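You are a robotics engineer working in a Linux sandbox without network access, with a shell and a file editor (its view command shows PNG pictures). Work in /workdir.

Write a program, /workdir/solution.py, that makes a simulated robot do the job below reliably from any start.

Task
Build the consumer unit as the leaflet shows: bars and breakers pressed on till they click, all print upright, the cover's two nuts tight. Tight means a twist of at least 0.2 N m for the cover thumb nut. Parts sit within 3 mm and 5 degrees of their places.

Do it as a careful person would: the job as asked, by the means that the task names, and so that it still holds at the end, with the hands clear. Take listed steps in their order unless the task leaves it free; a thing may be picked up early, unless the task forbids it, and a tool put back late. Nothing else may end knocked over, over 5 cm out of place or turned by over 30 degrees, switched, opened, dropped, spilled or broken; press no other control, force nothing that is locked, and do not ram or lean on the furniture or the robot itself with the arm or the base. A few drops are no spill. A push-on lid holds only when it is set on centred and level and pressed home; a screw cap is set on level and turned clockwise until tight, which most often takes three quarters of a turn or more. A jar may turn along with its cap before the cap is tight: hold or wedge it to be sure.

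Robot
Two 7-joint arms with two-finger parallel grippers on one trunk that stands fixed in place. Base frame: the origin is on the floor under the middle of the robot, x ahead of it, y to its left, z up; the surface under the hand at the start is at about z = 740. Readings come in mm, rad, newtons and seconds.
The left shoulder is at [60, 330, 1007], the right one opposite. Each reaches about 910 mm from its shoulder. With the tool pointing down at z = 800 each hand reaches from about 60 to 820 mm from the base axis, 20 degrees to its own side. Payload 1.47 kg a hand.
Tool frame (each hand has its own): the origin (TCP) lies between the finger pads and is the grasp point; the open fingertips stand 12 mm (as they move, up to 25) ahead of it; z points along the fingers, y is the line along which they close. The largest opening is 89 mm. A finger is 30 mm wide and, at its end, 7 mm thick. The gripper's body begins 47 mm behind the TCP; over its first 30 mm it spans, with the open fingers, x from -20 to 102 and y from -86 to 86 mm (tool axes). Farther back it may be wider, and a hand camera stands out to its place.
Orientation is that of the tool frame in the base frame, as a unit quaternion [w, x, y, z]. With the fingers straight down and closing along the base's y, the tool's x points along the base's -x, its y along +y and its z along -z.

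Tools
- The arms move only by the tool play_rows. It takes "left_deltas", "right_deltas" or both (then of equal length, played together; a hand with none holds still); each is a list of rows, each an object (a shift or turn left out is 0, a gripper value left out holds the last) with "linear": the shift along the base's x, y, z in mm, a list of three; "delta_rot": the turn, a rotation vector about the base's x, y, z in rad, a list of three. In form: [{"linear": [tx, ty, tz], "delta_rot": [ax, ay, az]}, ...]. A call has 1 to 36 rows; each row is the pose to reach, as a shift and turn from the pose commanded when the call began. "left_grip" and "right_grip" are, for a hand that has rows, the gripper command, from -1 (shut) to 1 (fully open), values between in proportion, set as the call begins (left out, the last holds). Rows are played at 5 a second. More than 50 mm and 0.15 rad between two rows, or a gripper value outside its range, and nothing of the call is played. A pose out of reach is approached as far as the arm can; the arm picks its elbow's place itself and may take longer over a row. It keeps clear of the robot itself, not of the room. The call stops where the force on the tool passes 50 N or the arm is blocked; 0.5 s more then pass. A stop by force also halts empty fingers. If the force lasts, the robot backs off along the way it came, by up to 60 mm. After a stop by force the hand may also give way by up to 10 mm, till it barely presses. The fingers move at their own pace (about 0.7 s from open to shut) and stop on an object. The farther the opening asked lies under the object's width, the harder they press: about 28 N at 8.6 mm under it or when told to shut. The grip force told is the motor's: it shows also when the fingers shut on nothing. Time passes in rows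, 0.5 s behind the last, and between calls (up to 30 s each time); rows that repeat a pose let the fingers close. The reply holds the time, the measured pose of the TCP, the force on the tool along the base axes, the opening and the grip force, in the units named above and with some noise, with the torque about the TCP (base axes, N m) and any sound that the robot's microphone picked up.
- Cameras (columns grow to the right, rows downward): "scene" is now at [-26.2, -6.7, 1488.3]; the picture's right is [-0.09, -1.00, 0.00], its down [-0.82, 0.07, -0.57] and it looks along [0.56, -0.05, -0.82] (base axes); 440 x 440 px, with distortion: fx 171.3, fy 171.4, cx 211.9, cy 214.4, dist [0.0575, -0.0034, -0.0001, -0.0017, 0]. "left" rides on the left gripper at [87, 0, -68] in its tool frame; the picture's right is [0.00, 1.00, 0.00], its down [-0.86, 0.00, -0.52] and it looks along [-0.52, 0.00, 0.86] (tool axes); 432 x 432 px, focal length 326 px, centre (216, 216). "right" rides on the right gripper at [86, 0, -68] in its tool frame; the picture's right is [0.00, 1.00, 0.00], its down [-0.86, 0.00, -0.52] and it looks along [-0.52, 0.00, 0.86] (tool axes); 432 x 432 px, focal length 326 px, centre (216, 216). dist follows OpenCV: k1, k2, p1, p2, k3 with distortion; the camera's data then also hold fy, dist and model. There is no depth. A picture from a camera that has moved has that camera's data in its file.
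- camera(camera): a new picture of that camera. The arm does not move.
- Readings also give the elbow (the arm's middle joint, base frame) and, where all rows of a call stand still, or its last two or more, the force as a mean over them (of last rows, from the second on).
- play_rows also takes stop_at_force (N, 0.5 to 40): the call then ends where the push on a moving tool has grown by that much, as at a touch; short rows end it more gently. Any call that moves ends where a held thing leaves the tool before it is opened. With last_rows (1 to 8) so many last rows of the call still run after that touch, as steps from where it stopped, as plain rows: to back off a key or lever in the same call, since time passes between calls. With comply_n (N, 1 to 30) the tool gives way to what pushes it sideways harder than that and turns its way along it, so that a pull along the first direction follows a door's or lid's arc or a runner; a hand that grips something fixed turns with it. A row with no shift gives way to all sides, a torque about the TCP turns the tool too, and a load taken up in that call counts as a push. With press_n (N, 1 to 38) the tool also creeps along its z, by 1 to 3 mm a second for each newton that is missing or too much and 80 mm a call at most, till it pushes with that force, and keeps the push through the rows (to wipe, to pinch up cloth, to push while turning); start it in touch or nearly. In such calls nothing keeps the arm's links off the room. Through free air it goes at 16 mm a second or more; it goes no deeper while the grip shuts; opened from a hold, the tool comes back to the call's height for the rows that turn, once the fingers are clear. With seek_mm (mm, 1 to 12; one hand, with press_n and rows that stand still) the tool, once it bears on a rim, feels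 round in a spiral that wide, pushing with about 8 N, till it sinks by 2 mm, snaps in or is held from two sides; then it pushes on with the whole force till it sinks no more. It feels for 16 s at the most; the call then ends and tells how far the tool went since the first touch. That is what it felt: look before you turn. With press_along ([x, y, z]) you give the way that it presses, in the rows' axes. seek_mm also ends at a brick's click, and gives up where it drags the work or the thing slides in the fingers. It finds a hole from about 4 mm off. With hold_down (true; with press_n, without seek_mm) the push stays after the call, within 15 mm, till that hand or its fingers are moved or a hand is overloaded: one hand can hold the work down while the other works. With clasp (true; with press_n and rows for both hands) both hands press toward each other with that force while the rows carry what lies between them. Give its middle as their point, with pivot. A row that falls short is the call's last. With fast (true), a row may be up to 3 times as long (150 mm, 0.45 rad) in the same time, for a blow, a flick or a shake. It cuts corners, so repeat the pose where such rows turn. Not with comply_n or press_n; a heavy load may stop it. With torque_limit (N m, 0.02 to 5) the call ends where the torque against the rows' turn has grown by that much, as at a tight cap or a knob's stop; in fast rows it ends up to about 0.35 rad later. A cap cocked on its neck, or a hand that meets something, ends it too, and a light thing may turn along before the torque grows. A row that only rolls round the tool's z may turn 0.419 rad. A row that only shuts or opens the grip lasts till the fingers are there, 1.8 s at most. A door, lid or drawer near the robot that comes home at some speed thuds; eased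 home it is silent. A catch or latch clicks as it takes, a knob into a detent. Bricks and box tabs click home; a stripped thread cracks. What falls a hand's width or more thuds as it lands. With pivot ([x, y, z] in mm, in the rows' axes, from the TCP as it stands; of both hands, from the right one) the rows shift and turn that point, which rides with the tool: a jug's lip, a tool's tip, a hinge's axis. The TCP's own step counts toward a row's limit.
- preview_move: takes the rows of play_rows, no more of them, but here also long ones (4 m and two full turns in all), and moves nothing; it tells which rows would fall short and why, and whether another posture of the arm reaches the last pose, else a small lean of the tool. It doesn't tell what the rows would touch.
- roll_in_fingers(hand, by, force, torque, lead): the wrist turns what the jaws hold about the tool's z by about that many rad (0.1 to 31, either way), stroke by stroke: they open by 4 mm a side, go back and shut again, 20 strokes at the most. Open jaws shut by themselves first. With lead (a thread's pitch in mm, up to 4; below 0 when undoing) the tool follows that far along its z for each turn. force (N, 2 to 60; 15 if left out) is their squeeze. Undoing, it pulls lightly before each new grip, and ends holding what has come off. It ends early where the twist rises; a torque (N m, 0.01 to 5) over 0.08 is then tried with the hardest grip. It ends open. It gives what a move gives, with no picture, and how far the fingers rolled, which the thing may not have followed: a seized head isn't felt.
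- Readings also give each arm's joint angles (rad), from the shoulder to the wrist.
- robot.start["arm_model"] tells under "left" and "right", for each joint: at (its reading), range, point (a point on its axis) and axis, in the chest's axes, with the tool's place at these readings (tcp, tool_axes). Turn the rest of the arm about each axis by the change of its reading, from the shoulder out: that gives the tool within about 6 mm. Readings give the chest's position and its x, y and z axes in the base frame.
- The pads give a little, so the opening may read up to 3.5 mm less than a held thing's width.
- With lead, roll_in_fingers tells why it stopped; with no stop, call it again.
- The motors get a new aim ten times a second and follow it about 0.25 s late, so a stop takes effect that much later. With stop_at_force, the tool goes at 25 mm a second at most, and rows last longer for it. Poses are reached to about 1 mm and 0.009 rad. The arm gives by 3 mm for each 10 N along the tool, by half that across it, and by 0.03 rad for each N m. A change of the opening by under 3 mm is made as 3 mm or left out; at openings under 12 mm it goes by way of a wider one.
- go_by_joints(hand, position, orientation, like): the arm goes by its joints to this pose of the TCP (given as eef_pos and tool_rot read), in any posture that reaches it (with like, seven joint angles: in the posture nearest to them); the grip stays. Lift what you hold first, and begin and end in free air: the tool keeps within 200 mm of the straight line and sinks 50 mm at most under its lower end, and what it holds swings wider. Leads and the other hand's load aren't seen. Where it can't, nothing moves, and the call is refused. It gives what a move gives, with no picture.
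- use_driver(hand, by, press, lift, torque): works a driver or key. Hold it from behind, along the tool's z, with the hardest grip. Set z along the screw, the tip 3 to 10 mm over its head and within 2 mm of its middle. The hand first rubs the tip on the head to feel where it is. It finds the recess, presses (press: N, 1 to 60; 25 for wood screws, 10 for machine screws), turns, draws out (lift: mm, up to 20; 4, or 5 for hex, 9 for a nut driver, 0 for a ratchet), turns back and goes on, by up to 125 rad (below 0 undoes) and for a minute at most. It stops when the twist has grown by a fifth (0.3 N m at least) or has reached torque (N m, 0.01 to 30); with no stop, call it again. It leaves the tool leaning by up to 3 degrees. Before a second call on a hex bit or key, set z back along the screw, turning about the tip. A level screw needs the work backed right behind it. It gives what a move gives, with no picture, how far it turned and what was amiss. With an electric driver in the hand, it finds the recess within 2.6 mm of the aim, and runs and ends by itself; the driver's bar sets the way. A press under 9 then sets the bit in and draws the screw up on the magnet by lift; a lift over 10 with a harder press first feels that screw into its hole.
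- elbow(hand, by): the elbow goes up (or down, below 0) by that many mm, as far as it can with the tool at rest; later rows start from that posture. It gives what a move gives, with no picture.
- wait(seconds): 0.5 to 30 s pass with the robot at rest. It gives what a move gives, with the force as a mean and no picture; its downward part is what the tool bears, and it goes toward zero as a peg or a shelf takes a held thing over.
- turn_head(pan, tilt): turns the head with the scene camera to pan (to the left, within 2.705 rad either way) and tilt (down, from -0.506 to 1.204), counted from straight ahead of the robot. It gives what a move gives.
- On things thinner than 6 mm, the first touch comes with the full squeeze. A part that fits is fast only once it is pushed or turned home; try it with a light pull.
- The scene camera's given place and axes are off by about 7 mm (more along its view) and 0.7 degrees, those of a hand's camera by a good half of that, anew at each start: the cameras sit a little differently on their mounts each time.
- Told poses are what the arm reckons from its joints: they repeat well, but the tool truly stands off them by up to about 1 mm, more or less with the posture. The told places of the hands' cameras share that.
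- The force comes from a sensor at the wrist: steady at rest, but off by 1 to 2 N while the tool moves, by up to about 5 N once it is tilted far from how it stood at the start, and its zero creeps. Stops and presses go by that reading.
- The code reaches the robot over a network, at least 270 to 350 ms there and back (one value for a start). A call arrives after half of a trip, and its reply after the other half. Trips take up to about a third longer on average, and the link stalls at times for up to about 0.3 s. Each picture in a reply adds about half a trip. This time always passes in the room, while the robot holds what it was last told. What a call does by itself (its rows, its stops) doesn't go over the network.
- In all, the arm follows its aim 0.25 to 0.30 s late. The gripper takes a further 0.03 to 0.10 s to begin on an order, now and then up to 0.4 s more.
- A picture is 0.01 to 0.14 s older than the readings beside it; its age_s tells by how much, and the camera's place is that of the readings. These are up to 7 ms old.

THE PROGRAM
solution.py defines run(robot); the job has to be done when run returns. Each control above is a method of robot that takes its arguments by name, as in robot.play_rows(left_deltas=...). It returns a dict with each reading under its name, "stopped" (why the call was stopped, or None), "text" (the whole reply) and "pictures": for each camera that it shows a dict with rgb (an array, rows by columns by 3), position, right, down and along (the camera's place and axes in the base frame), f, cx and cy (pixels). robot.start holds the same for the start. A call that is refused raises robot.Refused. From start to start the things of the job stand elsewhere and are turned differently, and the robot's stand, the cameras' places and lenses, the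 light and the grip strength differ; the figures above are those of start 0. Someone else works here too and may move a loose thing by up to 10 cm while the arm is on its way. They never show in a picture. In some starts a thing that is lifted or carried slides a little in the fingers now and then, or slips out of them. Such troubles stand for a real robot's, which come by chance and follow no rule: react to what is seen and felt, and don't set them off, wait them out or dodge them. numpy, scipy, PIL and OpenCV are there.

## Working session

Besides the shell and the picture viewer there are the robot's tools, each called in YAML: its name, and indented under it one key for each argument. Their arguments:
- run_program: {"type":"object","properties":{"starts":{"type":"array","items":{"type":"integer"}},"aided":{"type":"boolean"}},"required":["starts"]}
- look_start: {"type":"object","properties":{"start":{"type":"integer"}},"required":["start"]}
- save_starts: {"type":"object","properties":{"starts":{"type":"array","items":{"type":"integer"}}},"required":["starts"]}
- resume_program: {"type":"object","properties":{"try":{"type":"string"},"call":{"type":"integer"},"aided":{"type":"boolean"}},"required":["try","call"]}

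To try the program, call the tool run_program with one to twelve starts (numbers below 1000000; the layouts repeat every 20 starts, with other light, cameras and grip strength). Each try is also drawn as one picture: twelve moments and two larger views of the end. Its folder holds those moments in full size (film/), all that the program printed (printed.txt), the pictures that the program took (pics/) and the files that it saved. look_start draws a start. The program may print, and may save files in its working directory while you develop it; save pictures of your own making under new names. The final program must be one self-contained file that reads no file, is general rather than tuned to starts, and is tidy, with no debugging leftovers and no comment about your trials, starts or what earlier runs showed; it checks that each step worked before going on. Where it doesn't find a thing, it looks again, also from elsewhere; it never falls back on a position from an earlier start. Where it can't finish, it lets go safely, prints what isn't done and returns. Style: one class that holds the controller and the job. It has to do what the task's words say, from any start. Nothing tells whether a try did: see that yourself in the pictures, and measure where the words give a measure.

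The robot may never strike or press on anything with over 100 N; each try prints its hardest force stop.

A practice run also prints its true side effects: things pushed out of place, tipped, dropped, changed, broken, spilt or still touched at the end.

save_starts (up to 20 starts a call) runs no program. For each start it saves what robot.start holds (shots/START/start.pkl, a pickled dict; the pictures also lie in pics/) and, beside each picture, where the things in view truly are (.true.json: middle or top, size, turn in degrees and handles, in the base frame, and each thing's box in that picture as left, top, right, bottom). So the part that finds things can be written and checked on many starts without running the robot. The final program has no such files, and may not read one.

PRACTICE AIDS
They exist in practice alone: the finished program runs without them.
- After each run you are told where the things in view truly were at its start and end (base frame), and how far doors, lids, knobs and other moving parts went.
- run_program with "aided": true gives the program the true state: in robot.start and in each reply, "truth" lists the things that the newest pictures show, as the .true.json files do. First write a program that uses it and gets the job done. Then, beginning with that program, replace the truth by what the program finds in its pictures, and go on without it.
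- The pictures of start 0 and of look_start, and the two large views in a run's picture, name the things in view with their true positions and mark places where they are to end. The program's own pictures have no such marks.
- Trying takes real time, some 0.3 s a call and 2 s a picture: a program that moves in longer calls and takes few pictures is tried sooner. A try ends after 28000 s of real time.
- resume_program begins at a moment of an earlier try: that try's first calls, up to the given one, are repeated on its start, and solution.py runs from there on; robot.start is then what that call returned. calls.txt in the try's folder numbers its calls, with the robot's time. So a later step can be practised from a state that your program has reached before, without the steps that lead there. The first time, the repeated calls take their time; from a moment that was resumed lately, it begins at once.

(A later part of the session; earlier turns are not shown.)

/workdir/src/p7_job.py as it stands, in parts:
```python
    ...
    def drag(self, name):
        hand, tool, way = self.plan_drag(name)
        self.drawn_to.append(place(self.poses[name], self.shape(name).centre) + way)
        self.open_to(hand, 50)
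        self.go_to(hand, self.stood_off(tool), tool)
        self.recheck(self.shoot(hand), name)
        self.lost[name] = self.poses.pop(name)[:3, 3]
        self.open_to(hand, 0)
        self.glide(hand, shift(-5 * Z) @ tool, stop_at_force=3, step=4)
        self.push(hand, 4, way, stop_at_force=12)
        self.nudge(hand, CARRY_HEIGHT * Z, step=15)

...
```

resume_program:
  try: "032_start171"
  call: 94
  aided: true

```text
start 171: the program ran to its end; ended at 382 s after 91 calls; force stops 0; side effects: none; picture: runs/033_start171/film.png
truly, at the start (base frame, mm): consumer unit base middle [552.0, -165.0, 776.0], turned -74.0 degrees; consumer unit cover middle [433.0, -463.0, 750.0], turned 80.0 degrees; neutral terminal bar middle [292.0, -191.0, 747.0], turned -105.0 degrees; earth terminal bar middle [319.0, -93.0, 753.0], turned -85.0 degrees; insulated busbar middle [352.0, -162.0, 753.0], turned -89.0 degrees; main switch module middle [354.0, 124.0, 758.0], turned 24.0 degrees; earth leakage module middle [547.0, 286.0, 758.0], turned 73.0 degrees; hob breaker module middle [521.0, 59.0, 749.0], turned 128.0 degrees; oven breaker module middle [333.0, -9.0, 749.0], turned 75.0 degrees; socket breaker module middle [282.0, 94.0, 749.0], turned -160.0 degrees; fridge breaker module middle [327.0, 332.0, 749.0], turned -163.0 degrees; light breaker module middle [665.0, 92.0, 749.0], turned -7.0 degrees; cover thumb nut middle [632.0, -357.0, 748.0], turned -154.0 degrees; cover thumb nut middle [363.0, -294.0, 748.0], turned -154.0 degrees; leaflet middle [823.0, -217.0, 873.0], turned -86.0 degrees
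truly, at the end (base frame, mm): consumer unit base middle [552.0, -165.0, 776.0], turned -74.0 degrees; consumer unit cover middle [433.0, -463.0, 750.0], turned 80.0 degrees; neutral terminal bar middle [292.0, -191.0, 747.0], turned -105.0 degrees; earth terminal bar middle [319.0, -93.0, 753.0], turned -85.0 degrees; insulated busbar middle [474.0, -182.0, 749.0], turned -74.0 degrees; main switch module middle [354.0, 124.0, 758.0], turned 24.0 degrees; earth leakage module middle [547.0, 286.0, 758.0], turned 73.0 degrees; hob breaker module middle [521.0, 59.0, 749.0], turned 128.0 degrees; oven breaker module middle [333.0, -9.0, 749.0], turned 75.0 degrees; socket breaker module middle [282.0, 94.0, 749.0], turned -160.0 degrees; fridge breaker module middle [327.0, 332.0, 749.0], turned -163.0 degrees; light breaker module middle [665.0, 92.0, 749.0], turned -7.0 degrees; cover thumb nut middle [632.0, -357.0, 748.0], turned -154.0 degrees; cover thumb nut middle [363.0, -294.0, 748.0], turned -154.0 degrees; leaflet middle [823.0, -217.0, 873.0], turned -86.0 degrees
p4 1 tool [21.7 -0.6 -0.2] bar [ 6.3  0.2 -0. ] 90 F [-0.1  1.8  4.2] False
p4 -1 tool [-20.8   0.6  -0.2] bar [-6.   0.7  0. ] 90 F [ 0.1 -0.9  3.8] False
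p8 1 tool [21.8 -0.2 -0. ] bar [ 8.5  0.7 -0. ] 90 F [-0.6  2.8  8.2] False
p8 -1 tool [-17.5   1.    0. ] bar [-8.2  0.3  0. ] 90 F [ 1.1 -3.   8.4] False
p14 1 tool [22.9  2.  -0.1] bar [13.6  0.2 -0. ] 90 F [-1.3  5.  13.7] False
p14 -1 tool [-15.3   1.    0.1] bar [-16.5   0.6   0. ] 90 F [ 1.1 -4.6 13.6] False
d2 1 tool [21.9 -0.2 -0. ] bar [ 6.  -0.7 -0. ] 90 F [0.  2.1 5.5] False
d2 -1 tool [-22.    0.3   0. ] bar [-7.  1.  0.] 90 F [ 0.2 -1.2  4.5] False
d4 1 tool [21.1  0.   0.3] bar [ 8.5  0.7 -0. ] 90 F [-0.2  1.8  4.6] False
d4 -1 tool [-20.2  -0.1   0.3] bar [-6.3 -0.2  0. ] 90 F [ 0.4 -2.3  5.8] False
```

```bash
cd /workdir; sed -i 's/self.push(hand, 4, way, stop_at_force=12)/self.push(hand, 13, way, stop_at_force=24)/' src/p7_job.py; mv dev/hooks3.py dev/hooks3_drag.txt; ./mk.sh; cat src/p5*
```

```text
2125 solution.py

    # ------------------------------------------------------------ finding things

    @staticmethod
    def view(eye, target, heading):
        """The tool pose at which the camera looks at a target with the picture's top toward a heading."""
        along = unit(target - eye)
        right = unit(np.cross(along, heading))
        return frame(np.stack(np.broadcast_arrays(right, np.cross(along, right), along), -1), eye) @ inverse(CAMERA)

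    def survey(self):
        """Pictures of the whole table from above, each time from other viewpoints."""
        shots, (dx, dy, lean) = [], next(self.surveys)
        for hand, inner, outer in (("left", 100, 400), ("right", -200, -500)):
            if hand not in self.held:
                self.open_to(hand, FULL_OPENING)
            for x, y in ((400, inner), (700, inner), (700, outer), (400, outer)):
                eye = np.array([x + dx, y + dy, self.table + 420])
                with contextlib.suppress(RuntimeError, self.robot.Refused):
                    self.go_to(hand, self.view(eye, eye + (lean, 0, -1), X))
                    shots.append(self.shoot(hand))
        return shots

    def look_at(self, hand, target, distance, count, leans=(0.25, 0.55)):
        """Pictures of a place from viewpoints that differ as much as the arm allows."""
        compass = turn(Z, np.arange(8) * np.pi / 4)
        eyes = target + distance * (compass[:, None] @ turn(Y, leans) @ Z).reshape(-1, 1, 3)
        tools = self.view(eyes, target, compass @ X).reshape(-1, 4, 4)
        cost, postures = self.reach(hand, tools)
        cost[clearance(tools[:, None] @ self.hand_boxes(hand), self.obstacles(), 30) < 25] = np.inf
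        shots = []
        while len(shots) < count and np.isfinite(cost).any():
            best = (cost + 0.05 * ((postures - self.joints(hand)) ** 2).sum(1)).argmin()
            with contextlib.suppress(RuntimeError, self.robot.Refused):
                self.travel(hand, postures[best], tools[best])
                shots.append(self.shoot(hand))
                cost += (tools[:, :3, :3] * tools[best, :3, :3]).sum(1) @ (2, 2, 10)
            cost[best] = np.inf
        return shots

    def calibrate(self, shots):
        """Finds where the cameras sit, and the table's height, from views of the base and the open fingers."""
        def equations(shot, points, ways, reach, of_base):
            camera = self.camera(shot)
            rates, offsets, weights = self.edge_equations(shot, points, ways, reach)
            rows = np.zeros((len(rates), 3, 6))
            rows[:, 0] = of_base * self.motion_rows(rates, points, np.eye(3), pose[:3, 3])
            rows[:, 1 + HANDS.index(shot.hand)] = -self.motion_rows(rates, points, camera[:3, :3], camera[:3, 3])
            return rows.reshape(-1, 18), offsets, weights * (1 if of_base else 20)

        shape, drift, blends = self.shapes["base"], np.zeros(18), []
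        for hand in HANDS:
            own = [shot for shot in shots if shot.hand == hand]
            blends.append(SimpleNamespace(hand=hand, tool=np.eye(4), lens=own[0].lens, level=1.0,
                                          rgb=sum(shot.rgb / np.float32(shot.level) for shot in own) / len(own)))
        prior = np.array((30, 30, 1, 1e-5, 1e-5, 0.5) + 2 * (3, 3, 5, 0.01, 0.01, 0.01)) ** -2.0
        for turn_number, reach in enumerate((10, 10, 8, 6, 4, 9, 5, 3, 2, 2)):
            pose, solids = self.poses["base"], self.solids()
            points, ways = place(pose, shape.edges), rotate(pose[:3, :3], shape.edge_ways)
            found = [equations(shot, points[seen], ways[seen], reach, True)
                     for shot in shots if (seen := self.in_sight(shot, points, solids)).any()]
            if turn_number >= 5:
                found += [equations(blend, *finger_outline(self.width(blend.hand)), reach, False) for blend in blends]
            step = self.solve(*map(np.concatenate, zip(*found)), reach, prior, drift)
            drift += step
            self.poses["base"] = self.nudged(pose, step[:6], np.eye(3), pose[:3, 3])
            for hand, own in zip(HANDS, step[6:].reshape(2, 6)):
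                self.mount[hand] = self.mount[hand] @ self.nudged(np.eye(4), own, np.eye(3), np.zeros(3))
        self.table = self.poses["base"][2, 3]

    def balance(self, shots):
        """Takes each camera's colour cast from the whitest things that it shows."""
        for hand in {shot.hand for shot in shots}:
            colours = np.concatenate([shot.rgb[::4, ::4].reshape(-1, 3) for shot in shots if shot.hand == hand]) + 1
            colours = colours[(colours.max(1) < 250) & (colours.min(1) > 80)]
            pale = colours[colours[:, 2] / colours[:, 0] > np.percentile(colours[:, 2] / colours[:, 0], 85)]
            self.gains[hand] = np.median(pale.mean(1, keepdims=True) / pale, 0)

    def sighting(self, names, pose, shots, slack, reaches):
        """A guessed pose after fitting, with a score for each of some things of one shape."""
        shape, others = self.shape(names[0]), self.solids()
        pose = self.fit(shape, pose, shots, others, slack, reaches=reaches)
        share, edges, match = self.judge(shape, pose, shots, others, {KINDS[name].paint for name in names})
        scores = {name: min(1, 2 * share) * edges * match[KINDS[name].paint] for name in names}
        return SimpleNamespace(pose=pose, boxes=pose @ shape.boxes, scores=scores)

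    def sightings(self, names, shots, views, area):
        """The poses in which things of one shape seem to rest on the table."""
        shape, paints = self.shape(names[0]), {KINDS[name].paint for name in names}
        guesses = [pose for rest in shape.rests
                   for _, pose in self.propose(shape, rest, paints, views, area, 5 + len(names))]
        if shape.box_edges and shape.twins == 1:
            guesses += [pose @ spin(Z, np.pi) for pose in guesses if pose[2, 2] > 0.9]
        reaches = (8, 5, 3, 2) if shape.radius > 100 else (4, 3, 2)
        return [self.sighting(names, pose, shots, ON_TABLE, reaches) for pose in guesses]

    def note(self, name, pose):
        """Notes where a thing is. A nut looks alike from both sides, so it is taken to lie as it was laid."""
        flipped = name in NUTS and pose[:3, 2] @ self.laid.get(name, Z) < 0
        self.poses[name] = pose @ UPSIDE_DOWN if flipped else pose
        self.lost.pop(name, None)
        if self.on_table(name):
            self.spots.append(place(pose, self.shape(name).centre)[:2])

    def detect(self, names, shots, area, least=FAIR_FIT):
        """Finds things that rest on the table, the large ones first, and notes their poses.

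        A weak sighting of a small part only tells where to look for it more closely.
        """
        area = np.array(area, float)
        for keys in (["base"], ["leaflet"], ["cover"], ["busbar", "terminal", "double", "single", "nut"]):
            weights, found = [self.view_weights(shot, self.solids()) for shot in shots], []
            views = functools.cache(functools.partial(self.overhead, shots, weights, area))
            for key in keys:
                wanted = [name for name in names if KINDS[name].shape == key]
                if wanted:
                    found += self.sightings(wanted, shots, views, area)
            taken, distinct = self.solids(), []
            for seen in sorted(found, key=lambda seen: -max(seen.scores.values())):
                if (max(seen.scores.values()) > (GOOD_FIT if among(seen.pose, self.ruled_out) else min(least, POOR_FIT))
                        and clearance(seen.boxes, taken) > -2.5):
                    taken = np.concatenate([taken, seen.boxes])
                    distinct.append(seen)
            scores = np.array([[seen.scores.get(name, 0) for seen in distinct] for name in names])
            for i, j in zip(*linear_sum_assignment(scores, maximize=True)):
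                small = self.shape(names[i]).radius < 100
                if scores[i, j] > (GOOD_FIT if small else least):
                    self.note(names[i], distinct[j].pose)
                elif scores[i, j] > POOR_FIT and small and self.lost[names[i]] is None:
                    self.lost[names[i]] = distinct[j].pose[:3, 3]

    def detect_tumbled(self, name, shots, area):
        """Finds a part that has come to rest anyhow, also on or in other things."""
        shape, area, solids = self.shape(name), np.array(area, float), self.solids()
        support = np.concatenate([solids, [box(0, 1500, -1200, 1200, 0, self.table)]])

        @functools.cache
        def views(height, cell):
            return self.overhead(shots, [self.view_weights(shot, solids, height) for shot in shots], area, height, cell)

        def gap(pose):
            return abs(clearance(pose @ shape.boxes, support))

        rests, reaches = (ASKEW, (16, 12, 8)) if name == "cover" else (ANYHOW, (8,))
        guesses, found = [], []
        for rest in rests:
            proposed = self.propose(shape, rest, [KINDS[name].paint], views, area, 6, (0, 12, 24, 42, 60))
            guesses += leading([(score, pose) for score, pose in proposed if gap(pose) < 8], shape.centre, 15, 0.5, 5)
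        if name in MODULES:
            on_rail = [self.poses["base"] @ frame(turn(Y, tilt), KINDS[name].seat * (0, 1, 1) + (x, 0, 10 * abs(tilt)))
                       for x in range(-72, 73, 6) for tilt in (-0.4, 0, 0.4)]
            guesses += [pose for pose in on_rail if gap(pose) < 8]
        for _ in range(3):
            for guess in guesses:
                seen = self.sighting([name], guess, shots, TUMBLED, reaches + CLOSING_IN)
                doubt = 0.1 * max(gap(seen.pose) - 3, 0) + 0.15 * among(seen.pose, self.mistaken)
                found.append((seen.scores[name] - doubt, seen.pose))
            guesses = [self.nudged(pose, self.random.normal(0, [4] * 3 + [8 / shape.radius] * 3), np.eye(3),
                                   place(pose, shape.centre)) for pose in 6 * leading(found, shape.centre, 8, 0.5, 6)]
        score, pose = max(found, key=lambda pair: pair[0], default=(0, None))
        if score > 0.4:
            flat = self.sighting([name], self.laid_flat(shape, pose), shots, ON_TABLE, CLOSING_IN)
            self.note(name, flat.pose if flat.scores[name] > score - 0.1 and gap(flat.pose) < 1 else pose)

    def explore(self):
        """Finds the base and the leaflet, calibrates the cameras on the base and finds the parts."""
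        self.poses, self.table, self.mount = {}, TABLE, dict.fromkeys(HANDS, CAMERA)
        shots = self.survey()
        self.balance(shots)
        self.detect(["base", "leaflet"], shots, WORKSPACE, ROUGH_FIT)
        if "base" not in self.poses:
            raise RuntimeError("the base is not found")
        close = [shot for hand in HANDS[::-1] for shot in self.look_at(hand, place(self.poses["base"], 20 * Z), 270, 4)]
        self.calibrate(shots + close)
        for hand in HANDS:
            views = [shot for shot in close if shot.hand == hand]
            if self.judge(self.shapes["base"], self.poses["base"], views, NO_BOXES, [])[1] < GOOD_FIT and views:
                raise RuntimeError("the views of the base do not agree")
        self.calibrated = True
        self.poses.pop("leaflet", None)
        self.lost = {name: None for name in KINDS if name != "base"}
        self.detect(list(self.lost), shots, WORKSPACE)

    def free_hand(self, target):
        """Opens the empty hand that is better placed to look at a point."""
        hand = min((hand for hand in HANDS if hand not in self.held),
                   key=lambda hand: abs(length(self.arms[hand].points[0] - target) - 450))
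        self.open_to(hand, FULL_OPENING)
        return hand

    def look_for(self, name, point):
        """Looks for a thing round about a point: in its place, on the table, or lying anyhow."""
        target = np.array([point[0], point[1], self.table])
        shots = self.look_at(self.free_hand(target), target, 340, 3, leans=(0.1, 0.35))
        if not shots:
            return
        if name == self.next_part() and "base" in self.poses:
            seats = [seat for seat in self.seats(name)[:2] if self.stands(name, seat, shots)]
            if seats:
                self.placed[name] = seats[0]
                del self.lost[name]
        self.review(shots, list(self.poses))
        for other in list(self.lost):
            if self.lost[other] is not None and length(self.lost[other][:2] - target[:2]) < 150 or other == name:
                self.detect([other], shots, (target[:2] - 250, target[:2] + 250), GOOD_FIT)
        if name in self.lost and name in PARTS and "base" in self.poses:
            self.detect_tumbled(name, shots, (target[:2] - 190, target[:2] + 190))

    def follow_leads(self):
        """Looks closely wherever a lost thing was, or seems to be."""
        for _ in range(8):
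            name, point = next((lead for lead in self.lost.items() if lead[1] is not None), (None, None))
            if name:
                self.look_for(name, point)
            if name in self.lost:
                self.lost[name] = None
                self.ruled_out.append(point)

    def search(self):
        """Looks for the lost things where they were, then all over the table, then in and on the base and the cover."""
        name = self.next_part()
        self.follow_leads()
        for _ in range(2):
            if self.lost:
                shots = self.survey()
                self.review(shots, list(self.poses))
                self.detect(list(self.lost), shots, WORKSPACE)
                self.follow_leads()
        for holder in ("base", "cover"):
            if name in self.lost and holder in self.poses:
                self.look_for(name, self.poses[holder][:3, 3])
        if name in self.lost:
            self.detect_tumbled(name, shots, WORKSPACE)
        missing, self.lost = [other for other in ("base", name) if other in self.lost], {}
        if missing:
            raise RuntimeError(f"the {missing[0]} is not found")

    def others(self, name):
        """The boxes of all things but one, at rest or in a hand."""
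        return np.concatenate([self.solids(name)] + [self.tool(hand) @ held.pose @ self.shape(held.name).boxes
                                                     for hand, held in self.held.items() if held.name != name])

    def measure(self, name, guesses, shots, slack):
        """Fits a thing to pictures from several guesses.

        Gives the best pose, its score and the share of the thing that is in view.
        """
        shape, paint, others = self.shape(name), KINDS[name].paint, self.others(name)

        def fitted(guess):
            pose = self.fit(shape, guess, shots, others, slack, reaches=CLOSING_IN)
            share, edges, match = self.judge(shape, pose, shots, others, [paint])
            return pose, edges * (1 if name == "base" else np.sqrt(match[paint])), share

        best = max(map(fitted, guesses), key=lambda fit: fit[1])
        echoes = [fitted(best[0] @ shift(x * X)) for x in shape.echoes]
        return max([best] + [fit for fit in echoes if fit[1] > max(best[1] + 0.07, GOOD_FIT)], key=lambda fit: fit[1])

    def faces_away(self, name, pose, shots):
        """Whether pictures show a module's toggle and label the other way round than at a pose."""
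        if name not in MODULES:
            return False
        shape, solids, votes = self.shape(name), self.others(name), []
        painted = shape.materials == "paint"
        paints = np.array([b for material, b in shape.parts if material == "paint"])
        for shot, (sign, own) in itertools.product(shots, ((1, pose), (-1, pose @ HALF_TURN))):
            eye, points = self.camera(shot)[:3, 3], place(own, shape.faces[painted])
            sight = unit(points - eye)
            telling = ((dot(sight, rotate(own[:3, :3], shape.normals[painted])) < -0.25)
                       & ~hidden(points + 20 * sight, eye, own @ HALF_TURN @ paints, skin=-0.8)
                       & self.in_sight(shot, points, np.concatenate([own @ shape.boxes, solids])))
            if telling.any():
                colours = self.balanced(shot, self.sample(shot, self.project(shot, points[telling])[0]))
                votes += list(sign * (2 * self.likeness(colours, KINDS[name].paint) - 1))
        return sum(votes) < -0.25 * (len(votes) + 8)

    def on_table(self, name):
        pose = self.poses[name]
        return abs(pose[2, :3]).max() > 0.9999 and lowest(pose @ self.shape(name).boxes) < self.table + 1.5

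    def slack(self, name):
        return NEAR_TABLE if self.on_table(name) else IN_SEAT

    def review(self, shots, names, wanted=None):
        """Refits the things that pictures show well, and a wanted one anyway; what is gone counts as lost."""
        for name in names:
            old, shape = self.poses[name], self.shape(name)
            guess = shift((self.table - lowest(old @ shape.boxes)) * Z) @ old if self.on_table(name) else old
            pose, score, share = self.measure(name, [guess], shots, self.slack(name))
            if name in NUTS and self.on_table(name) and abs(old[2, 2]) > 0.5:
                pose[:3, :3] = old[:3, :3]   # it is round, so its turn means nothing
            if name != wanted and (name == "leaflet" or share < (0.6 if shape.radius < 100 else 0.3)):
                continue
            if score < (GOOD_FIT if name == wanted and name in PARTS else FAIR_FIT):
                self.lost[name] = self.poses.pop(name)[:3, 3]
                self.mistaken += [self.lost[name]] * (name == wanted)
            elif share > 0.3 or apart(pose, old)[0] > 3:
                self.poses[name] = pose @ HALF_TURN if self.faces_away(name, pose, shots) else pose

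    def recheck(self, shot, wanted):
        """Refits a thing and its neighbours to a close picture, and raises if one of them is gone."""
        centre = self.poses[wanted][:3, 3]
        self.review([shot], [name for name, pose in self.poses.items()
                             if length(pose[:3, 3] - centre) < self.shape(name).radius + 90], wanted)
        if self.lost:
            raise RuntimeError(f"the {next(iter(self.lost))} is no longer where it was")

    def near_seat(self, name, seat, shots):
        """The pose in which pictures show a part at or near its place, and its score."""
        guesses = [self.poses["base"] @ seat @ shift(rise * Z) @ spin(Y, tilt)
                   for rise, tilt in ((0, 0), (3, 0), (6, 0), (5, -0.3))]
        pose, score, share = self.measure(name, guesses, shots, IN_SEAT)
        return pose, score * (share > 0.25)

    def stands(self, name, seat, shots, fast=False):
        """Whether pictures show a part upright in its place, and all the way down if it is to be fast there."""
        pose, score = self.near_seat(name, seat, shots)
        off = place(pose - self.poses["base"] @ seat, self.shape(name).centre)
        height, tilt = (2.2, 0.08) if fast else (11, 0.16) if name in BARS + MODULES else (5, 0.2)
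        return (score > GOOD_FIT and length(off[:2]) < 4.5 and off[2] < height and pose[2, 2] > np.cos(tilt)
                and not self.faces_away(name, pose, shots))

    def look_over(self):
        """Checks where the things on the table are, and that the modules are still fast."""
        self.review(self.survey(), list(self.poses))
        modules = [name for name in self.done if name in MODULES]
        if "base" in self.poses and modules and "cover" not in self.done:
            shots = self.look_at(self.free_hand(self.poses["base"][:3, 3]), place(self.poses["base"], 40 * Z), 230, 3)
            self.review(shots, ["base"])
            for name in modules * bool(shots and "base" in self.poses):
                self.count_as_done(name, False)
                if self.stands(name, self.seats(name)[0], shots, fast=True):
                    self.count_as_done(name)
                else:
                    self.clicked.discard(name)
                    self.lost[name] = place(self.poses["base"], KINDS[name].seat)
        self.unsure = False

    def traced(self, shape, pose, shot):
        """A shape with only the edges that a picture shows well, moved to just where it shows them."""
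        points, ways = place(pose, shape.edges), rotate(pose[:3, :3], shape.edge_ways)
        rates, offsets, weights = self.edge_equations(shot, points, ways, 2)
        keep = (weights > 0.6) & self.in_sight(shot, points, pose @ shape.boxes)
        if keep.sum() < 12:
            return shape
        points = points + rates * (offsets / np.maximum(dot(rates, rates), 1e-6))[:, None]
        points += 1.5 * unit(self.camera(shot)[:3, 3] - points)
        return SimpleNamespace(**{**vars(shape), "edges": place(inverse(pose), points[keep]),
                                  "edge_ways": shape.edge_ways[keep]})

    def slid_poses(self, hand):
        """Poses that the part in a hand may have slid to, turning between the pads."""
        held = self.held[hand]
        contact = place(held.pose, held.grasp.contacts[0])
        return np.array([self.tool(hand) @ shift((x, 0, z)) @ spin(Y, angle, contact) @ held.pose
                         for angle in (0, 0.12, -0.12, 0.25, -0.25) for x in (0, 4, -4, 8, -8) for z in (0, 4, -4, 8)])

    def track(self, hand):
        """Looks whether the part has slid in the fingers, and notes how it lies now; gives the picture."""
        shot = self.shoot(hand)
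        held = self.held[hand]
        steady, others = shot.tool @ held.pose, self.others(held.name)

        def merit(pose):
            moved = length(place(pose, held.shape.edges) - place(steady, held.shape.edges)).max()
            return self.judge(held.shape, pose, [shot], others, [])[1] - min(0.06 * np.sqrt(moved), 0.2)

        best = steady
        if merit(steady) < 0.85:
            best = max([steady] + [self.fit(held.shape, guess, [shot], others, IN_HAND, shot.tool[:3, :3], CLOSING_IN)
                                   for guess in self.slid_poses(hand)], key=merit)
        if merit(best) < FAIR_FIT or not self.grips(hand, held.grasp):
            held.doubts += 1
            raise RuntimeError("it cannot be made out in the fingers")
        held.pose = inverse(shot.tool) @ best
        self.check_facing(held, best, shot)
        return shot

    def check_facing(self, held, pose, shot):
        if self.faces_away(held.name, pose, [shot]):
            self.mistook(held, HALF_TURN)

    @staticmethod
    def mistook(held, half_turn):
        """Notes that a held part is half a turn from how it seemed to be, and raises."""
        held.pose = held.pose @ half_turn
        held.grasp.tools, held.grasp.contacts = half_turn @ held.grasp.tools, place(half_turn, held.grasp.contacts)
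        held.shape = SimpleNamespace(**{**vars(held.shape), "edges": place(half_turn, held.shape.edges),
                                        "edge_ways": rotate(half_turn[:3, :3], held.shape.edge_ways)})
        raise RuntimeError("it is the other way round")
```

```bash
cd /workdir; cat src/p1* src/p2*
```

```text
"""Builds the consumer unit: three bars, seven modules, the cover and its two nuts.

Every thing is modelled as a few boxes. The same model serves to find it in the
hand cameras' pictures, to measure its pose from its edges, to choose grasps and
to keep the arms clear of it. Lengths are in mm, angles in rad; a pose is a 4x4
matrix, and a box is the 4x4 map of the cube [-1, 1]^3.
"""
import contextlib
import functools
import itertools
from types import SimpleNamespace

import cv2
import numpy as np
from scipy.optimize import linear_sum_assignment
from scipy.spatial.transform import Rotation

cv2.setNumThreads(1)

X, Y, Z = np.eye(3)
HANDS = ("left", "right")
OTHER = {"left": "right", "right": "left"}


# ---------------------------------------------------------------- geometry

def dot(a, b):
    return np.sum(a * b, axis=-1)


def length(v):
    return np.linalg.norm(v, axis=-1)


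def unit(v):
    return v / np.maximum(length(v), 1e-12)[..., None]


def turn(axis, angle):
    """Rotation matrices about unit axes; both arguments broadcast."""
    angle = np.asarray(angle, float)[..., None, None]
    cross = np.cross(np.asarray(axis, float)[..., None, :], -np.eye(3))
    return np.eye(3) + np.sin(angle) * cross + (1 - np.cos(angle)) * (cross @ cross)


def turn_vector(rotation):
    return Rotation.from_matrix(rotation).as_rotvec()


def squared(matrix):
    """The rotation nearest to a matrix."""
    u, _, v = np.linalg.svd(matrix)
    return u @ v


def rotate(rotation, v):
    return (rotation @ np.asarray(v, float)[..., None])[..., 0]


def frame(rotation=np.eye(3), position=(0, 0, 0)):
    rotation, position = np.asarray(rotation, float), np.asarray(position, float)
    pose = np.zeros(np.broadcast_shapes(rotation.shape[:-2], position.shape[:-1]) + (4, 4))
    pose[..., :3, :3], pose[..., :3, 3], pose[..., 3, 3] = rotation, position, 1
    return pose


def shift(v):
    return frame(position=v)


def spin(axis, angle, about=(0, 0, 0)):
    """The pose change that turns about an axis through a point."""
    rotation = turn(axis, angle)
    return frame(rotation, about - rotate(rotation, about))


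def place(pose, points):
    return rotate(pose[..., :3, :3], points) + pose[..., :3, 3]


def inverse(pose):
    return np.linalg.inv(pose)


def apart(a, b, point=(0, 0, 0)):
    """How far two poses put a point apart, and the angle between them."""
    return length(place(a, point) - place(b, point)), length(turn_vector(a[:3, :3] @ b[:3, :3].T))


def among(pose, points):
    """Whether, seen from above, a pose is at one of some points."""
    return any(length(pose[:2, 3] - point[:2]) < 20 for point in points)


def leading(scored, point, distance, angle, count):
    """The poses with the best scores, without those that are near a better one."""
    poses, chosen = np.array([pose for _, pose in sorted(scored, key=lambda pair: -pair[0])]), []
    while len(poses) and len(chosen) < count:
        chosen.append(poses[0])
        turned = (poses[:, :3, :3] * poses[0, :3, :3]).sum((1, 2)) < 1 + 2 * np.cos(angle)
        poses = poses[turned | (length(place(poses - poses[0], point)) > distance)]
    return chosen


def angle_about(axis, p, q):
    """The turn about an axis that brings p toward q."""
    return np.arctan2(dot(axis, np.cross(p, q)), dot(p, q) - dot(axis, p) * dot(axis, q))


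def angles_for(h, axis, p, value):
    """The two turns of p about an axis after which h . p equals a value (NaN if none)."""
    fixed = dot(h, axis) * dot(axis, p)
    a, b = dot(h, p) - fixed, dot(h, np.cross(axis, p))
    cosine = (value - fixed) / np.maximum(np.hypot(a, b), 1e-9)
    spread = np.where(abs(cosine) <= 1, np.arccos(np.clip(cosine, -1, 1)), np.nan)
    return np.arctan2(b, a) + np.stack([spread, -spread])


def box(x0, x1, y0, y1, z0, z1):
    low, high = np.array([x0, y0, z0], float), np.array([x1, y1, z1], float)
    return frame(np.diag(abs(high - low) / 2), (low + high) / 2)


def beam(a, b, half_width, half_thickness, side=X, overhang=0.0):
    """Boxes that run from a to b, with their width as nearly along `side` as can be."""
    a, b = np.asarray(a, float), np.asarray(b, float)
    along = unit(b - a)
    normal = unit(np.cross(along, side) + 1e-6)
    columns = [np.cross(normal, along) * half_width, normal * half_thickness,
               (b - a) / 2 + along * overhang]
    return frame(np.stack(columns, -1), (a + b) / 2)


def extent(boxes):
    """Half the size of the boxes along the axes of the frame they are given in."""
    return abs(boxes[..., :3, :3]).sum(-1)


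def lowest(boxes):
    return (boxes[..., 2, 3] - extent(boxes)[..., 2]).min(-1)


def separation(a, b):
    """A lower bound on the distance of paired boxes; below zero they overlap."""
    edges_a, edges_b = a[:, :3, :3], b[:, :3, :3]
    axes_a, axes_b = unit(edges_a.swapaxes(1, 2)), unit(edges_b.swapaxes(1, 2))
    crossed = np.cross(axes_a[:, :, None], axes_b[:, None]).reshape(-1, 9, 3)
    axes = np.concatenate([axes_a, axes_b, unit(crossed + 1e-9)], 1)
    between = abs(axes @ (b[:, :3, 3:] - a[:, :3, 3:]))[..., 0]
    return (between - abs(axes @ edges_a).sum(-1) - abs(axes @ edges_b).sum(-1)).max(-1)


def clearance(movers, obstacles, cap=20.0):
    """For each set of boxes (..., n, 4, 4), its distance from the obstacles, up to a cap."""
    sets = movers.reshape((-1,) + movers.shape[-3:])
    result = np.full(len(sets), float(cap))
    centres, halves = obstacles[:, :3, 3].astype("f4"), extent(obstacles).astype("f4")
    for first in range(0, len(sets), 64):
        chunk = sets[first:first + 64]
        own_centres, own_halves = chunk[..., :3, 3].astype("f4"), extent(chunk).astype("f4")
        near = np.ones(chunk.shape[:2] + (len(obstacles),), bool)
        for k in range(3):
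            near &= (abs(own_centres[..., k, None] - centres[:, k])
                     < own_halves[..., k, None] + halves[:, k] + cap)
        i, j, k = np.nonzero(near)
        if len(i):
            np.minimum.at(result, first + i, separation(chunk[i, j], obstacles[k]))
    return result.reshape(movers.shape[:-3])


def hidden(points, eye, boxes, skin=0.25):
    """Which points have a box between them and the eye; the boxes' outer skin is clear."""
    if not len(points):
        return np.zeros(0, bool)
    middle = points.mean(0)
    sight = eye - middle
    offsets = boxes[:, :3, 3] - middle
    nearest = np.clip(offsets @ sight / (sight @ sight), 0, 1)[:, None] * sight
    boxes = boxes[length(offsets - nearest) < length(extent(boxes)) + length(points - middle).max()]
    into = inverse(boxes).astype("f4")
    bound = np.maximum(1 - skin / np.linalg.norm(boxes[:, :3, :3], axis=1), 0.01)[..., None].astype("f4")
    start = into[:, :3, :3] @ points.T.astype("f4") + into[:, :3, 3:]
    way = place(into, eye).astype("f4")[..., None] - start
    way[way == 0] = 1e-9
    a, b = (-bound - start) / way, (bound - start) / way
    enter, leave = np.minimum(a, b).max(1), np.maximum(a, b).min(1)
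    return ((leave > np.maximum(enter, 0)) & (enter < 1)).any(0)


# ---------------------------------------------------------------- models

# The ranges of hue (degrees), saturation and brightness in which each material shows.
COLOURS = {
    "white": ((-180, 180), (0, 0.15), (0.35, 9)), "black": ((10, 60), (0, 0.36), (0, 0.38)),
    "hole": ((-180, 180), (0, 1), (0, 0.37)), "wood": ((32, 42), (0.22, 0.4), (0.45, 1.1)),
    "red": ((-6, 12), (0.42, 1), (0.25, 9)), "orange": ((19, 27), (0.48, 1), (0.25, 9)),
    "yellow": ((42, 51), (0.45, 1), (0.35, 9)), "brass": ((34, 58), (0.44, 1), (0.25, 9)),
    "green": ((85, 145), (0.25, 1), (0.15, 9)), "blue": ((215, 240), (0.25, 1), (0.2, 9)),
    "purple": ((262, 300), (0.2, 1), (0.2, 9)), "glint": ((50, 70), (0.14, 0.6), (0.95, 9)),
}
UPRIGHT = [np.eye(3)]
ON_A_SIDE = list(turn(Y, [np.pi / 2, -np.pi / 2]))
ON_AN_END = list(turn(X, [np.pi / 2, -np.pi / 2]))
SQUARELY = UPRIGHT + ON_A_SIDE + ON_AN_END + [turn(X, np.pi)]
ANYHOW = (ON_A_SIDE + list(turn(X, np.arange(16) * np.pi / 8))
          + [turn(Y, np.arccos(1 - k / 25)) @ turn(Z, 2.4 * k) for k in np.arange(0.5, 50)])
ASKEW = UPRIGHT + [turn(turn(Z, k * np.pi / 4) @ X, tilt) for k in range(8) for tilt in (0.2, 0.42)]
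FULL_OPENING = 88.9


def ring(centre, axis, radius, count=16):
    """Points on a circle and its direction at each."""
    spokes = rotate(turn(axis, np.arange(count) * 2 * np.pi / count), np.roll(axis, 1))
    return centre + radius * spokes, np.cross(axis, spokes)


def line(a, b, count):
    """Points on a straight edge and its direction at each."""
    points = np.linspace(a, b, count)
    return points, np.tile(unit(points[-1] - points[0]), (count, 1))


def make_shape(parts, rests, step, marks=(), box_edges=True, **traits):
    """Samples the visible edges and faces of a union of (material, box) parts.

    A later part covers an earlier one, and parts 1 mm thin are only paint. `marks` are
    further edges and `rests` the rotations in which the thing can lie on the table.
    Its traits are: `pinches`, the (box, axis) pairs that it may be gripped across;
    `slides`, sideways offsets of the fingers there; `yaws`, the range in which it may be
    turned on the table; `twins`, in how many turns it fits its place; `echoes`, the shifts
    along x after which it looks much the same; `entry`, the height above its place from
    which it passes close by other things; and `whole`, whether its edges count as missing
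    when they are out of view.
    """
    boxes = np.array([b for _, b in parts])
    materials = np.array(["air"] + [m for m, _ in parts])
    into = inverse(boxes)[:, None]

    def material_at(points):
        inside = (abs(place(into, points)) <= 1).all(-1)
        return materials[(inside * np.arange(1, len(boxes) + 1)[:, None]).max(0)]

    def spread(half):
        count = max(1, round(2 * length(half) / step))
        return ((np.arange(count) + 0.5) / count * 2 - 1)[:, None] * half

    def inset(half):
        span = max(length(half) - 1.8, 0)
        return np.linspace(-span, span, 2 + int(span / step))[:, None] * unit(half)

    edges, faces = list(marks), []
    for material, b in parts:
        centre = b[:3, 3]
        for k in range(3):
            u, v, w = np.roll(b[:3, :3].T, k, axis=0)
            for su, sv in itertools.product((-1, 1), repeat=2):
                points = centre + su * u + sv * v + spread(w)
                around = np.array([material_at(points + 0.3 * (i * unit(u) + j * unit(v)))
                                   for i, j in ((1, 1), (1, -1), (-1, -1), (-1, 1))])
                air = (around == "air").sum(0)
                mixed = ((around != "air") & (around != material)).any(0)
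                points = points[(air == 3) | (mixed & (air > 0))]
                if box_edges:
                    edges.append((points, np.tile(unit(w), (len(points), 1))))
            for side in (w, -w):
                points = centre + side + (inset(u)[:, None] + inset(v)).reshape(-1, 3)
                points = points[(material_at(points + 0.3 * unit(side)) == "air")
                                & (material_at(points - 0.3 * unit(side)) == material)]
                if min(length(u), length(v)) > 2.2 and (material in COLOURS or material == "paint"):
                    faces.append((points, np.tile(unit(side), (len(points), 1)),
                                  np.full(len(points), material, "U8")))
    edge_points, edge_ways = map(np.concatenate, zip(*edges))
    distinct = np.sort(np.unique(np.round(edge_points, 1), axis=0, return_index=True)[1])
    face_points, face_normals, face_materials = map(np.concatenate, zip(*faces))
    volumes = abs(np.linalg.det(boxes))
    solid = np.array([np.linalg.norm(b[:3, :3], axis=0).min() > 0.51 for b in boxes])
    return SimpleNamespace(
        **{"slides": [0], "yaws": (-np.pi, np.pi), "twins": 1, "echoes": (), "whole": False, **traits},
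        parts=parts, boxes=boxes[solid], rests=rests, box_edges=box_edges, grasps=None,
        centre=volumes @ boxes[:, :3, 3] / volumes.sum(), radius=length(edge_points[:, :2]).max(),
        edges=edge_points[distinct], edge_ways=edge_ways[distinct],
        faces=face_points, normals=face_normals, materials=face_materials)


def module_shape(width):
    """A breaker or switch: x across the rail's slot, the toggle toward -y, z up."""
    w = width / 2
    body, nose = box(-w, w, -40, 40, 5, 44), box(-w, w, -22.5, 22.5, 44, 62)
    parts = [("white", body), ("white", nose),
             ("white", box(-w, w, -40, -18.5, 0, 5)), ("white", box(-w, w, 18.5, 40, 0, 5)),
             ("paint", box(2.5 - w, w - 2.5, -21, -10, 62, 70)),
             ("paint", box(0.8 - w, w - 0.8, 4, 21.7, 61, 62))]
    return make_shape(parts, UPRIGHT + ON_A_SIDE + ON_AN_END, 3.0, entry=25, pinches=[
        (nose, 1), (body, 1), (body, 0),
        (box(-w, w, -40, -23, 0, 44), 2), (box(-w, w, 23, 40, 0, 44), 2)])


def terminal_shape():
    body = box(-40, 40, -7, 7, 0, 16)
    parts = [("paint", body), ("metal", box(-34, 34, -4, 4, 16, 25))]
    screws = [ring(np.array([x, 0, 27]), Z, 2.85, 10) for x in np.arange(-27.5, 28, 11)]
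    return make_shape(parts, UPRIGHT + ON_AN_END[:1], 3.0, screws, twins=2, echoes=(-11, 11), entry=12,
                      pinches=[(body, 1), (body, 0), (box(-34, 34, -4, 4, 0, 27), 2)])


def busbar_shape():
    body = box(-80, 80, -6, 6, 0, 20)
    teeth = [("copper", box(x - 4.5, x + 4.5, -3, 3, 20, 27)) for x in range(-72, 73, 18)]
    return make_shape([("paint", body)] + teeth, UPRIGHT + ON_AN_END[:1], 3.0, twins=2, echoes=(-9, 9), entry=12,
                      pinches=[(body, 1), (box(-76, 76, -5, 5, 0, 27), 2)])


def nut_shape():
    parts = [("brass", box(-12.2, 12.2, -4.6, 4.6, 0, 16)), ("brass", box(-4.6, 4.6, -12.2, 12.2, 0, 16)),
             ("brass", box(-9.2, 9.2, -9.2, 9.2, 0, 16)), ("hole", box(-2.3, 2.3, -2.3, 2.3, 15, 16))]
    rings = [ring(15.6 * Z, Z, 12.8, 28), ring(0.5 * Z, Z, 12.8, 28), ring(16 * Z, Z, 3, 10)]
    sides = [line((x, 0, 2), (x, 0, 14), 7) for x in (-12.8, 12.8)]
    across = box(-NUT_WIDTH / 2, NUT_WIDTH / 2, -1.5, 1.5, 5.5, NUT_HEIGHT)
    return make_shape(parts, UPRIGHT, 3.0, rings + sides, box_edges=False, yaws=(0, 0), twins=8, entry=11,
                      slides=[-10, 0, 10], pinches=[(spin(Z, k * np.pi / 8) @ across, 0) for k in range(8)])


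def cover_shape():
    ribs = [box(-80, 80, y - 6, y + 6, 3, 21) for y in (42, -58)]
    parts = [("white", box(-118, 118, 15.5, 100, 0, 3)), ("white", box(-118, 118, -100, -31.5, 0, 3)),
             ("white", box(-118, -82, -31.5, 15.5, 0, 3)), ("white", box(82, 118, -31.5, 15.5, 0, 3)),
             ("yellow", box(-75, 75, -89, -77, 2, 3))] + [("grey", rib) for rib in ribs]
    rings = [ring(np.array([x, 0, 3]), Z, 4, 10) for x in (-STUD_X, STUD_X)]
    return make_shape(parts, UPRIGHT, 5.0, rings, entry=28, pinches=[(ribs[0], 1)])


def base_shape(added=()):
    """The base and the parts added to it: x runs toward the main switch, y toward the terminal bars."""
    parts = [("white", box(-115, 115, -97, 97, 0, 3)), ("metal", box(-81.8, 81.8, -25.5, 9.5, 11.2, 12.3))]
    rings = []
    for s in (-1, 1):
        parts += [("white", box(-118, 118, s * 97, s * 100, 0, RIM)),
                  ("white", box(s * 115, s * 118, -97, 97, 0, RIM)),
                  ("black", box(s * 81.8, s * 86.4, -27.5, 11.5, 3, 29.5)),
                  ("black", box(s * 80.8, s * 83.3, -64.7, -48.8, 3, 11.7)),
                  ("black", box(s * 67, s * 80.8, -64.7, -62.2, 3, 11.7))]
        for x in (-52, 52):
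            parts.append(("black", box(x + s * 40.8, x + s * 43.3, 47.8, 68.2, 3, 11.7)))
            parts += [("black", box(x + s * 27, x + s * 40.8, y, y + 2.5, 3, 11.7)) for y in (47.8, 65.7)]
        rings += [ring(np.array([x, s * y, 28]), Y, 12) for x in (-70, 0, 70) for y in (97, 100.4)]
    for name, kind in KINDS.items():
        if name in BARS:
            x, y, half = kind.seat[0], kind.seat[1], (80, 6) if name == "busbar" else (40, 7)
            parts.append((kind.paint, box(x - half[0], x + half[0], y - half[1], y + half[1], 2.3, 3.3)))
        elif name in MODULES:
            x, half = kind.seat[0], 17 if kind.shape == "double" else 8
            parts.append((kind.paint, box(x - half, x + half, -6.7, 3.9, 12, 13)))
    shape = make_shape(parts + list(added), UPRIGHT, 6.0, rings)
    posts = [box(x - r, x + r, -r, r, 3, top) for x in (-STUD_X, STUD_X) for r, top in ((5.3, RIM), (3, STUD_TOP))]
    shape.boxes = np.concatenate([shape.boxes, posts])
    return shape


def leaflet_shape():
    """A board that faces the robot and leans back over its foot, with bare table before it.

    Its front edge alone looks like the table's edge before the wall.
    """
    parts = [("wood", box(-260, 260, -125, -100, -0.9, 0)), ("foot", box(-210, 210, -94, 96.5, 0, 2)),
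             ("white", beam((0, -95, 1), (0, 93, 264), 210, 1))]
    parts += [("wood", box(s * 215, s * 260, -100, 0, -0.9, 0)) for s in (-1, 1)]
    marks = [line((-208, -96.5, 1), (208, -96.5, 1), 50)]
    for x in (-210.3, 210.3):
        marks += [line((x, -90, 2), (x, 94, 2), 20), line((x, -93, 6), (x, 90, 262), 30)]
    return make_shape(parts, UPRIGHT, 12.0, marks, box_edges=False, yaws=(-2.6, -0.5), whole=True)


def finger_tip(opening):
    """How far the fingertips stand ahead of the TCP."""
    return np.sqrt(55 ** 2 - (opening / 2 - 9) ** 2) - 29.2


def finger_outline(opening):
    """The edges that the fully open fingers show their camera, in the tool's frame."""
    w, lines = opening / 2, []
    for s in (-1, 1):
        lines += [line((16, s * (w + 3), 9.5), (16, s * (w + 6), 9.5), 6),
                  line((16, s * (w + 6.7), 7.5), (16, s * (w + 6.7), -2.5), 10),
                  line((-10, s * w, 10.85), (10, s * w, 10.85), 12),
                  line((-14.6, s * w, 6), (-14.6, s * w, -14), 14)]
    return tuple(map(np.concatenate, zip(*lines)))


def gripper_boxes(opening):
    """The gripper in its tool frame: two pads first, then the rest from front to back."""
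    w, tip = opening / 2, finger_tip(opening)
    elbow_y, elbow_z = 52 + 0.7 * w, -44 - 0.013 * w * w
    sides = [[box(-15, 15, s * w, s * (w + 7), tip - 42, tip),
              box(-8, 8, s * (w + 7), s * (w + 14.5), tip - 42, tip - 9),
              box(-14, 14, s * (w + 1), s * (w + 20), -50, tip - 40),
              beam((0, s * (w + 14), tip - 46), (0, s * elbow_y, elbow_z), 11, 7, overhang=3)] for s in (-1, 1)]
    return np.array([b for pair in zip(*sides) for b in pair] + [
        box(-25, 33, -55, 55, -100, -47), box(-9, 9, -elbow_y - 4, elbow_y + 4, -90, elbow_z),
        box(74, 110, -15, 15, -101, -66), box(33, 80, -7, 7, -128, -90), box(-58, -25, -22, 22, -123, -81),
        box(-39, 39, -53, 53, -150, -100), box(-43, 43, -43, 43, -200, -150)])


def make_grasps(shape):
    """Tool poses in a shape's frame at which the pads bear well on one of its pinches.

    Grasps of one group differ only a little in where they take hold.
    """
    def grid(u, v, inset, spacing, most):
        rows = []
        for half in (u, v):
            span = max(length(half) - inset, 0)
            count = min(2 * round(span / spacing) + 1, most)
            rows.append(np.linspace(-span, span, count)[:, None] * unit(half) * (count > 1))
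        return (rows[0][:, None] + rows[1]).reshape(-1, 3)

    found, turns = [], np.arange(24) * np.pi / 12
    for b, k in shape.pinches:
        closing, u, v = np.roll(b[:3, :3].T, -k, axis=0)
        width, area = 2 * length(closing), 4 * length(u) * length(v)
        tips, spots = b[:3, 3] + grid(u, v, 1.5, 3.7, 15), b[:3, 3] + grid(u, v, 0.8, 1.6, 61)
        boxes = gripper_boxes(width + 0.6)
        for y, angle, slide in itertools.product((unit(closing), -unit(closing)), turns, shape.slides):
            z = turn(y, angle) @ unit(u)
            axes = np.stack([np.cross(y, z), y, z], 1)
            tools = frame(axes, tips + slide * axes[:, 0] - finger_tip(width) * z)
            local = (spots - tips[:, None]) @ axes
            on_pad = (abs(local[..., 0] - slide) < 15) & (local[..., 2] < 0) & (local[..., 2] > -36)
            bearing = np.minimum(on_pad.mean(1) * area / min(area, 260), 1)
            keep = bearing > 0.4
            keep[keep] = ((clearance(tools[keep, None] @ boxes[:2], shape.boxes, 1) > 0.1)
                          & (clearance(tools[keep, None] @ boxes[2:], shape.boxes, 3) > 2))
            contacts = on_pad[keep] @ spots / on_pad[keep].sum(1)[:, None]
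            lever = length(np.cross(contacts - shape.centre, y))
            costs = 2 * (1 - bearing[keep]) ** 2 + (lever / 45) ** 2 + (abs(slide) / 20) ** 2
            groups = 1000 * len(found) + np.round(contacts / 28) @ (100, 10, 1)
            found.append((tools[keep], np.full(keep.sum(), width), contacts, costs, groups))
    fields = ("tools", "widths", "contacts", "costs", "groups")
    return SimpleNamespace(**dict(zip(fields, map(np.concatenate, zip(*found)))))


def subset(grasps, index):
    return SimpleNamespace(**{field: values[np.atleast_1d(index)] for field, values in vars(grasps).items()})


RIM, STUD_X, STUD_TOP = 54.0, 101.0, 73.0
NOSE_TOP, THREAD_TOP, NUT_WIDTH, NUT_HEIGHT = 69.8, 63.0, 26.4, 16.0
BARS = ("busbar", "earth bar", "neutral bar")
MODULES = ("main switch", "earth leakage module", "hob breaker", "oven breaker",
           "socket breaker", "fridge breaker", "light breaker")
NUTS = ("first nut", "second nut")
PARTS = BARS + MODULES + ("cover",) + NUTS

# Every thing's shape, the colour of its painted faces and its place in the base's frame.
KINDS = {name: SimpleNamespace(shape=shape, paint=paint, seat=seat and np.array(seat, float))
         for name, shape, paint, seat in [
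    ("leaflet", "leaflet", None, None),
    ("base", "base", None, None),
    ("busbar", "busbar", "orange", (0, -55.5, 3)),
    ("earth bar", "terminal", "green", (52, 58, 3)),
    ("neutral bar", "terminal", "blue", (-52, 58, 3)),
    ("main switch", "double", "red", (63, -8, 7.8)),
    ("earth leakage module", "double", "yellow", (27, -8, 7.8)),
    ("hob breaker", "single", "black", (0, -8, 7.8)),
    ("oven breaker", "single", "purple", (-18, -8, 7.8)),
    ("socket breaker", "single", "blue", (-36, -8, 7.8)),
    ("fridge breaker", "single", "orange", (-54, -8, 7.8)),
    ("light breaker", "single", "green", (-72, -8, 7.8)),
    ("cover", "cover", None, (0, 0, RIM)),
    ("first nut", "nut", None, (STUD_X, 0, THREAD_TOP)),
    ("second nut", "nut", None, (-STUD_X, 0, THREAD_TOP)),
]}
```

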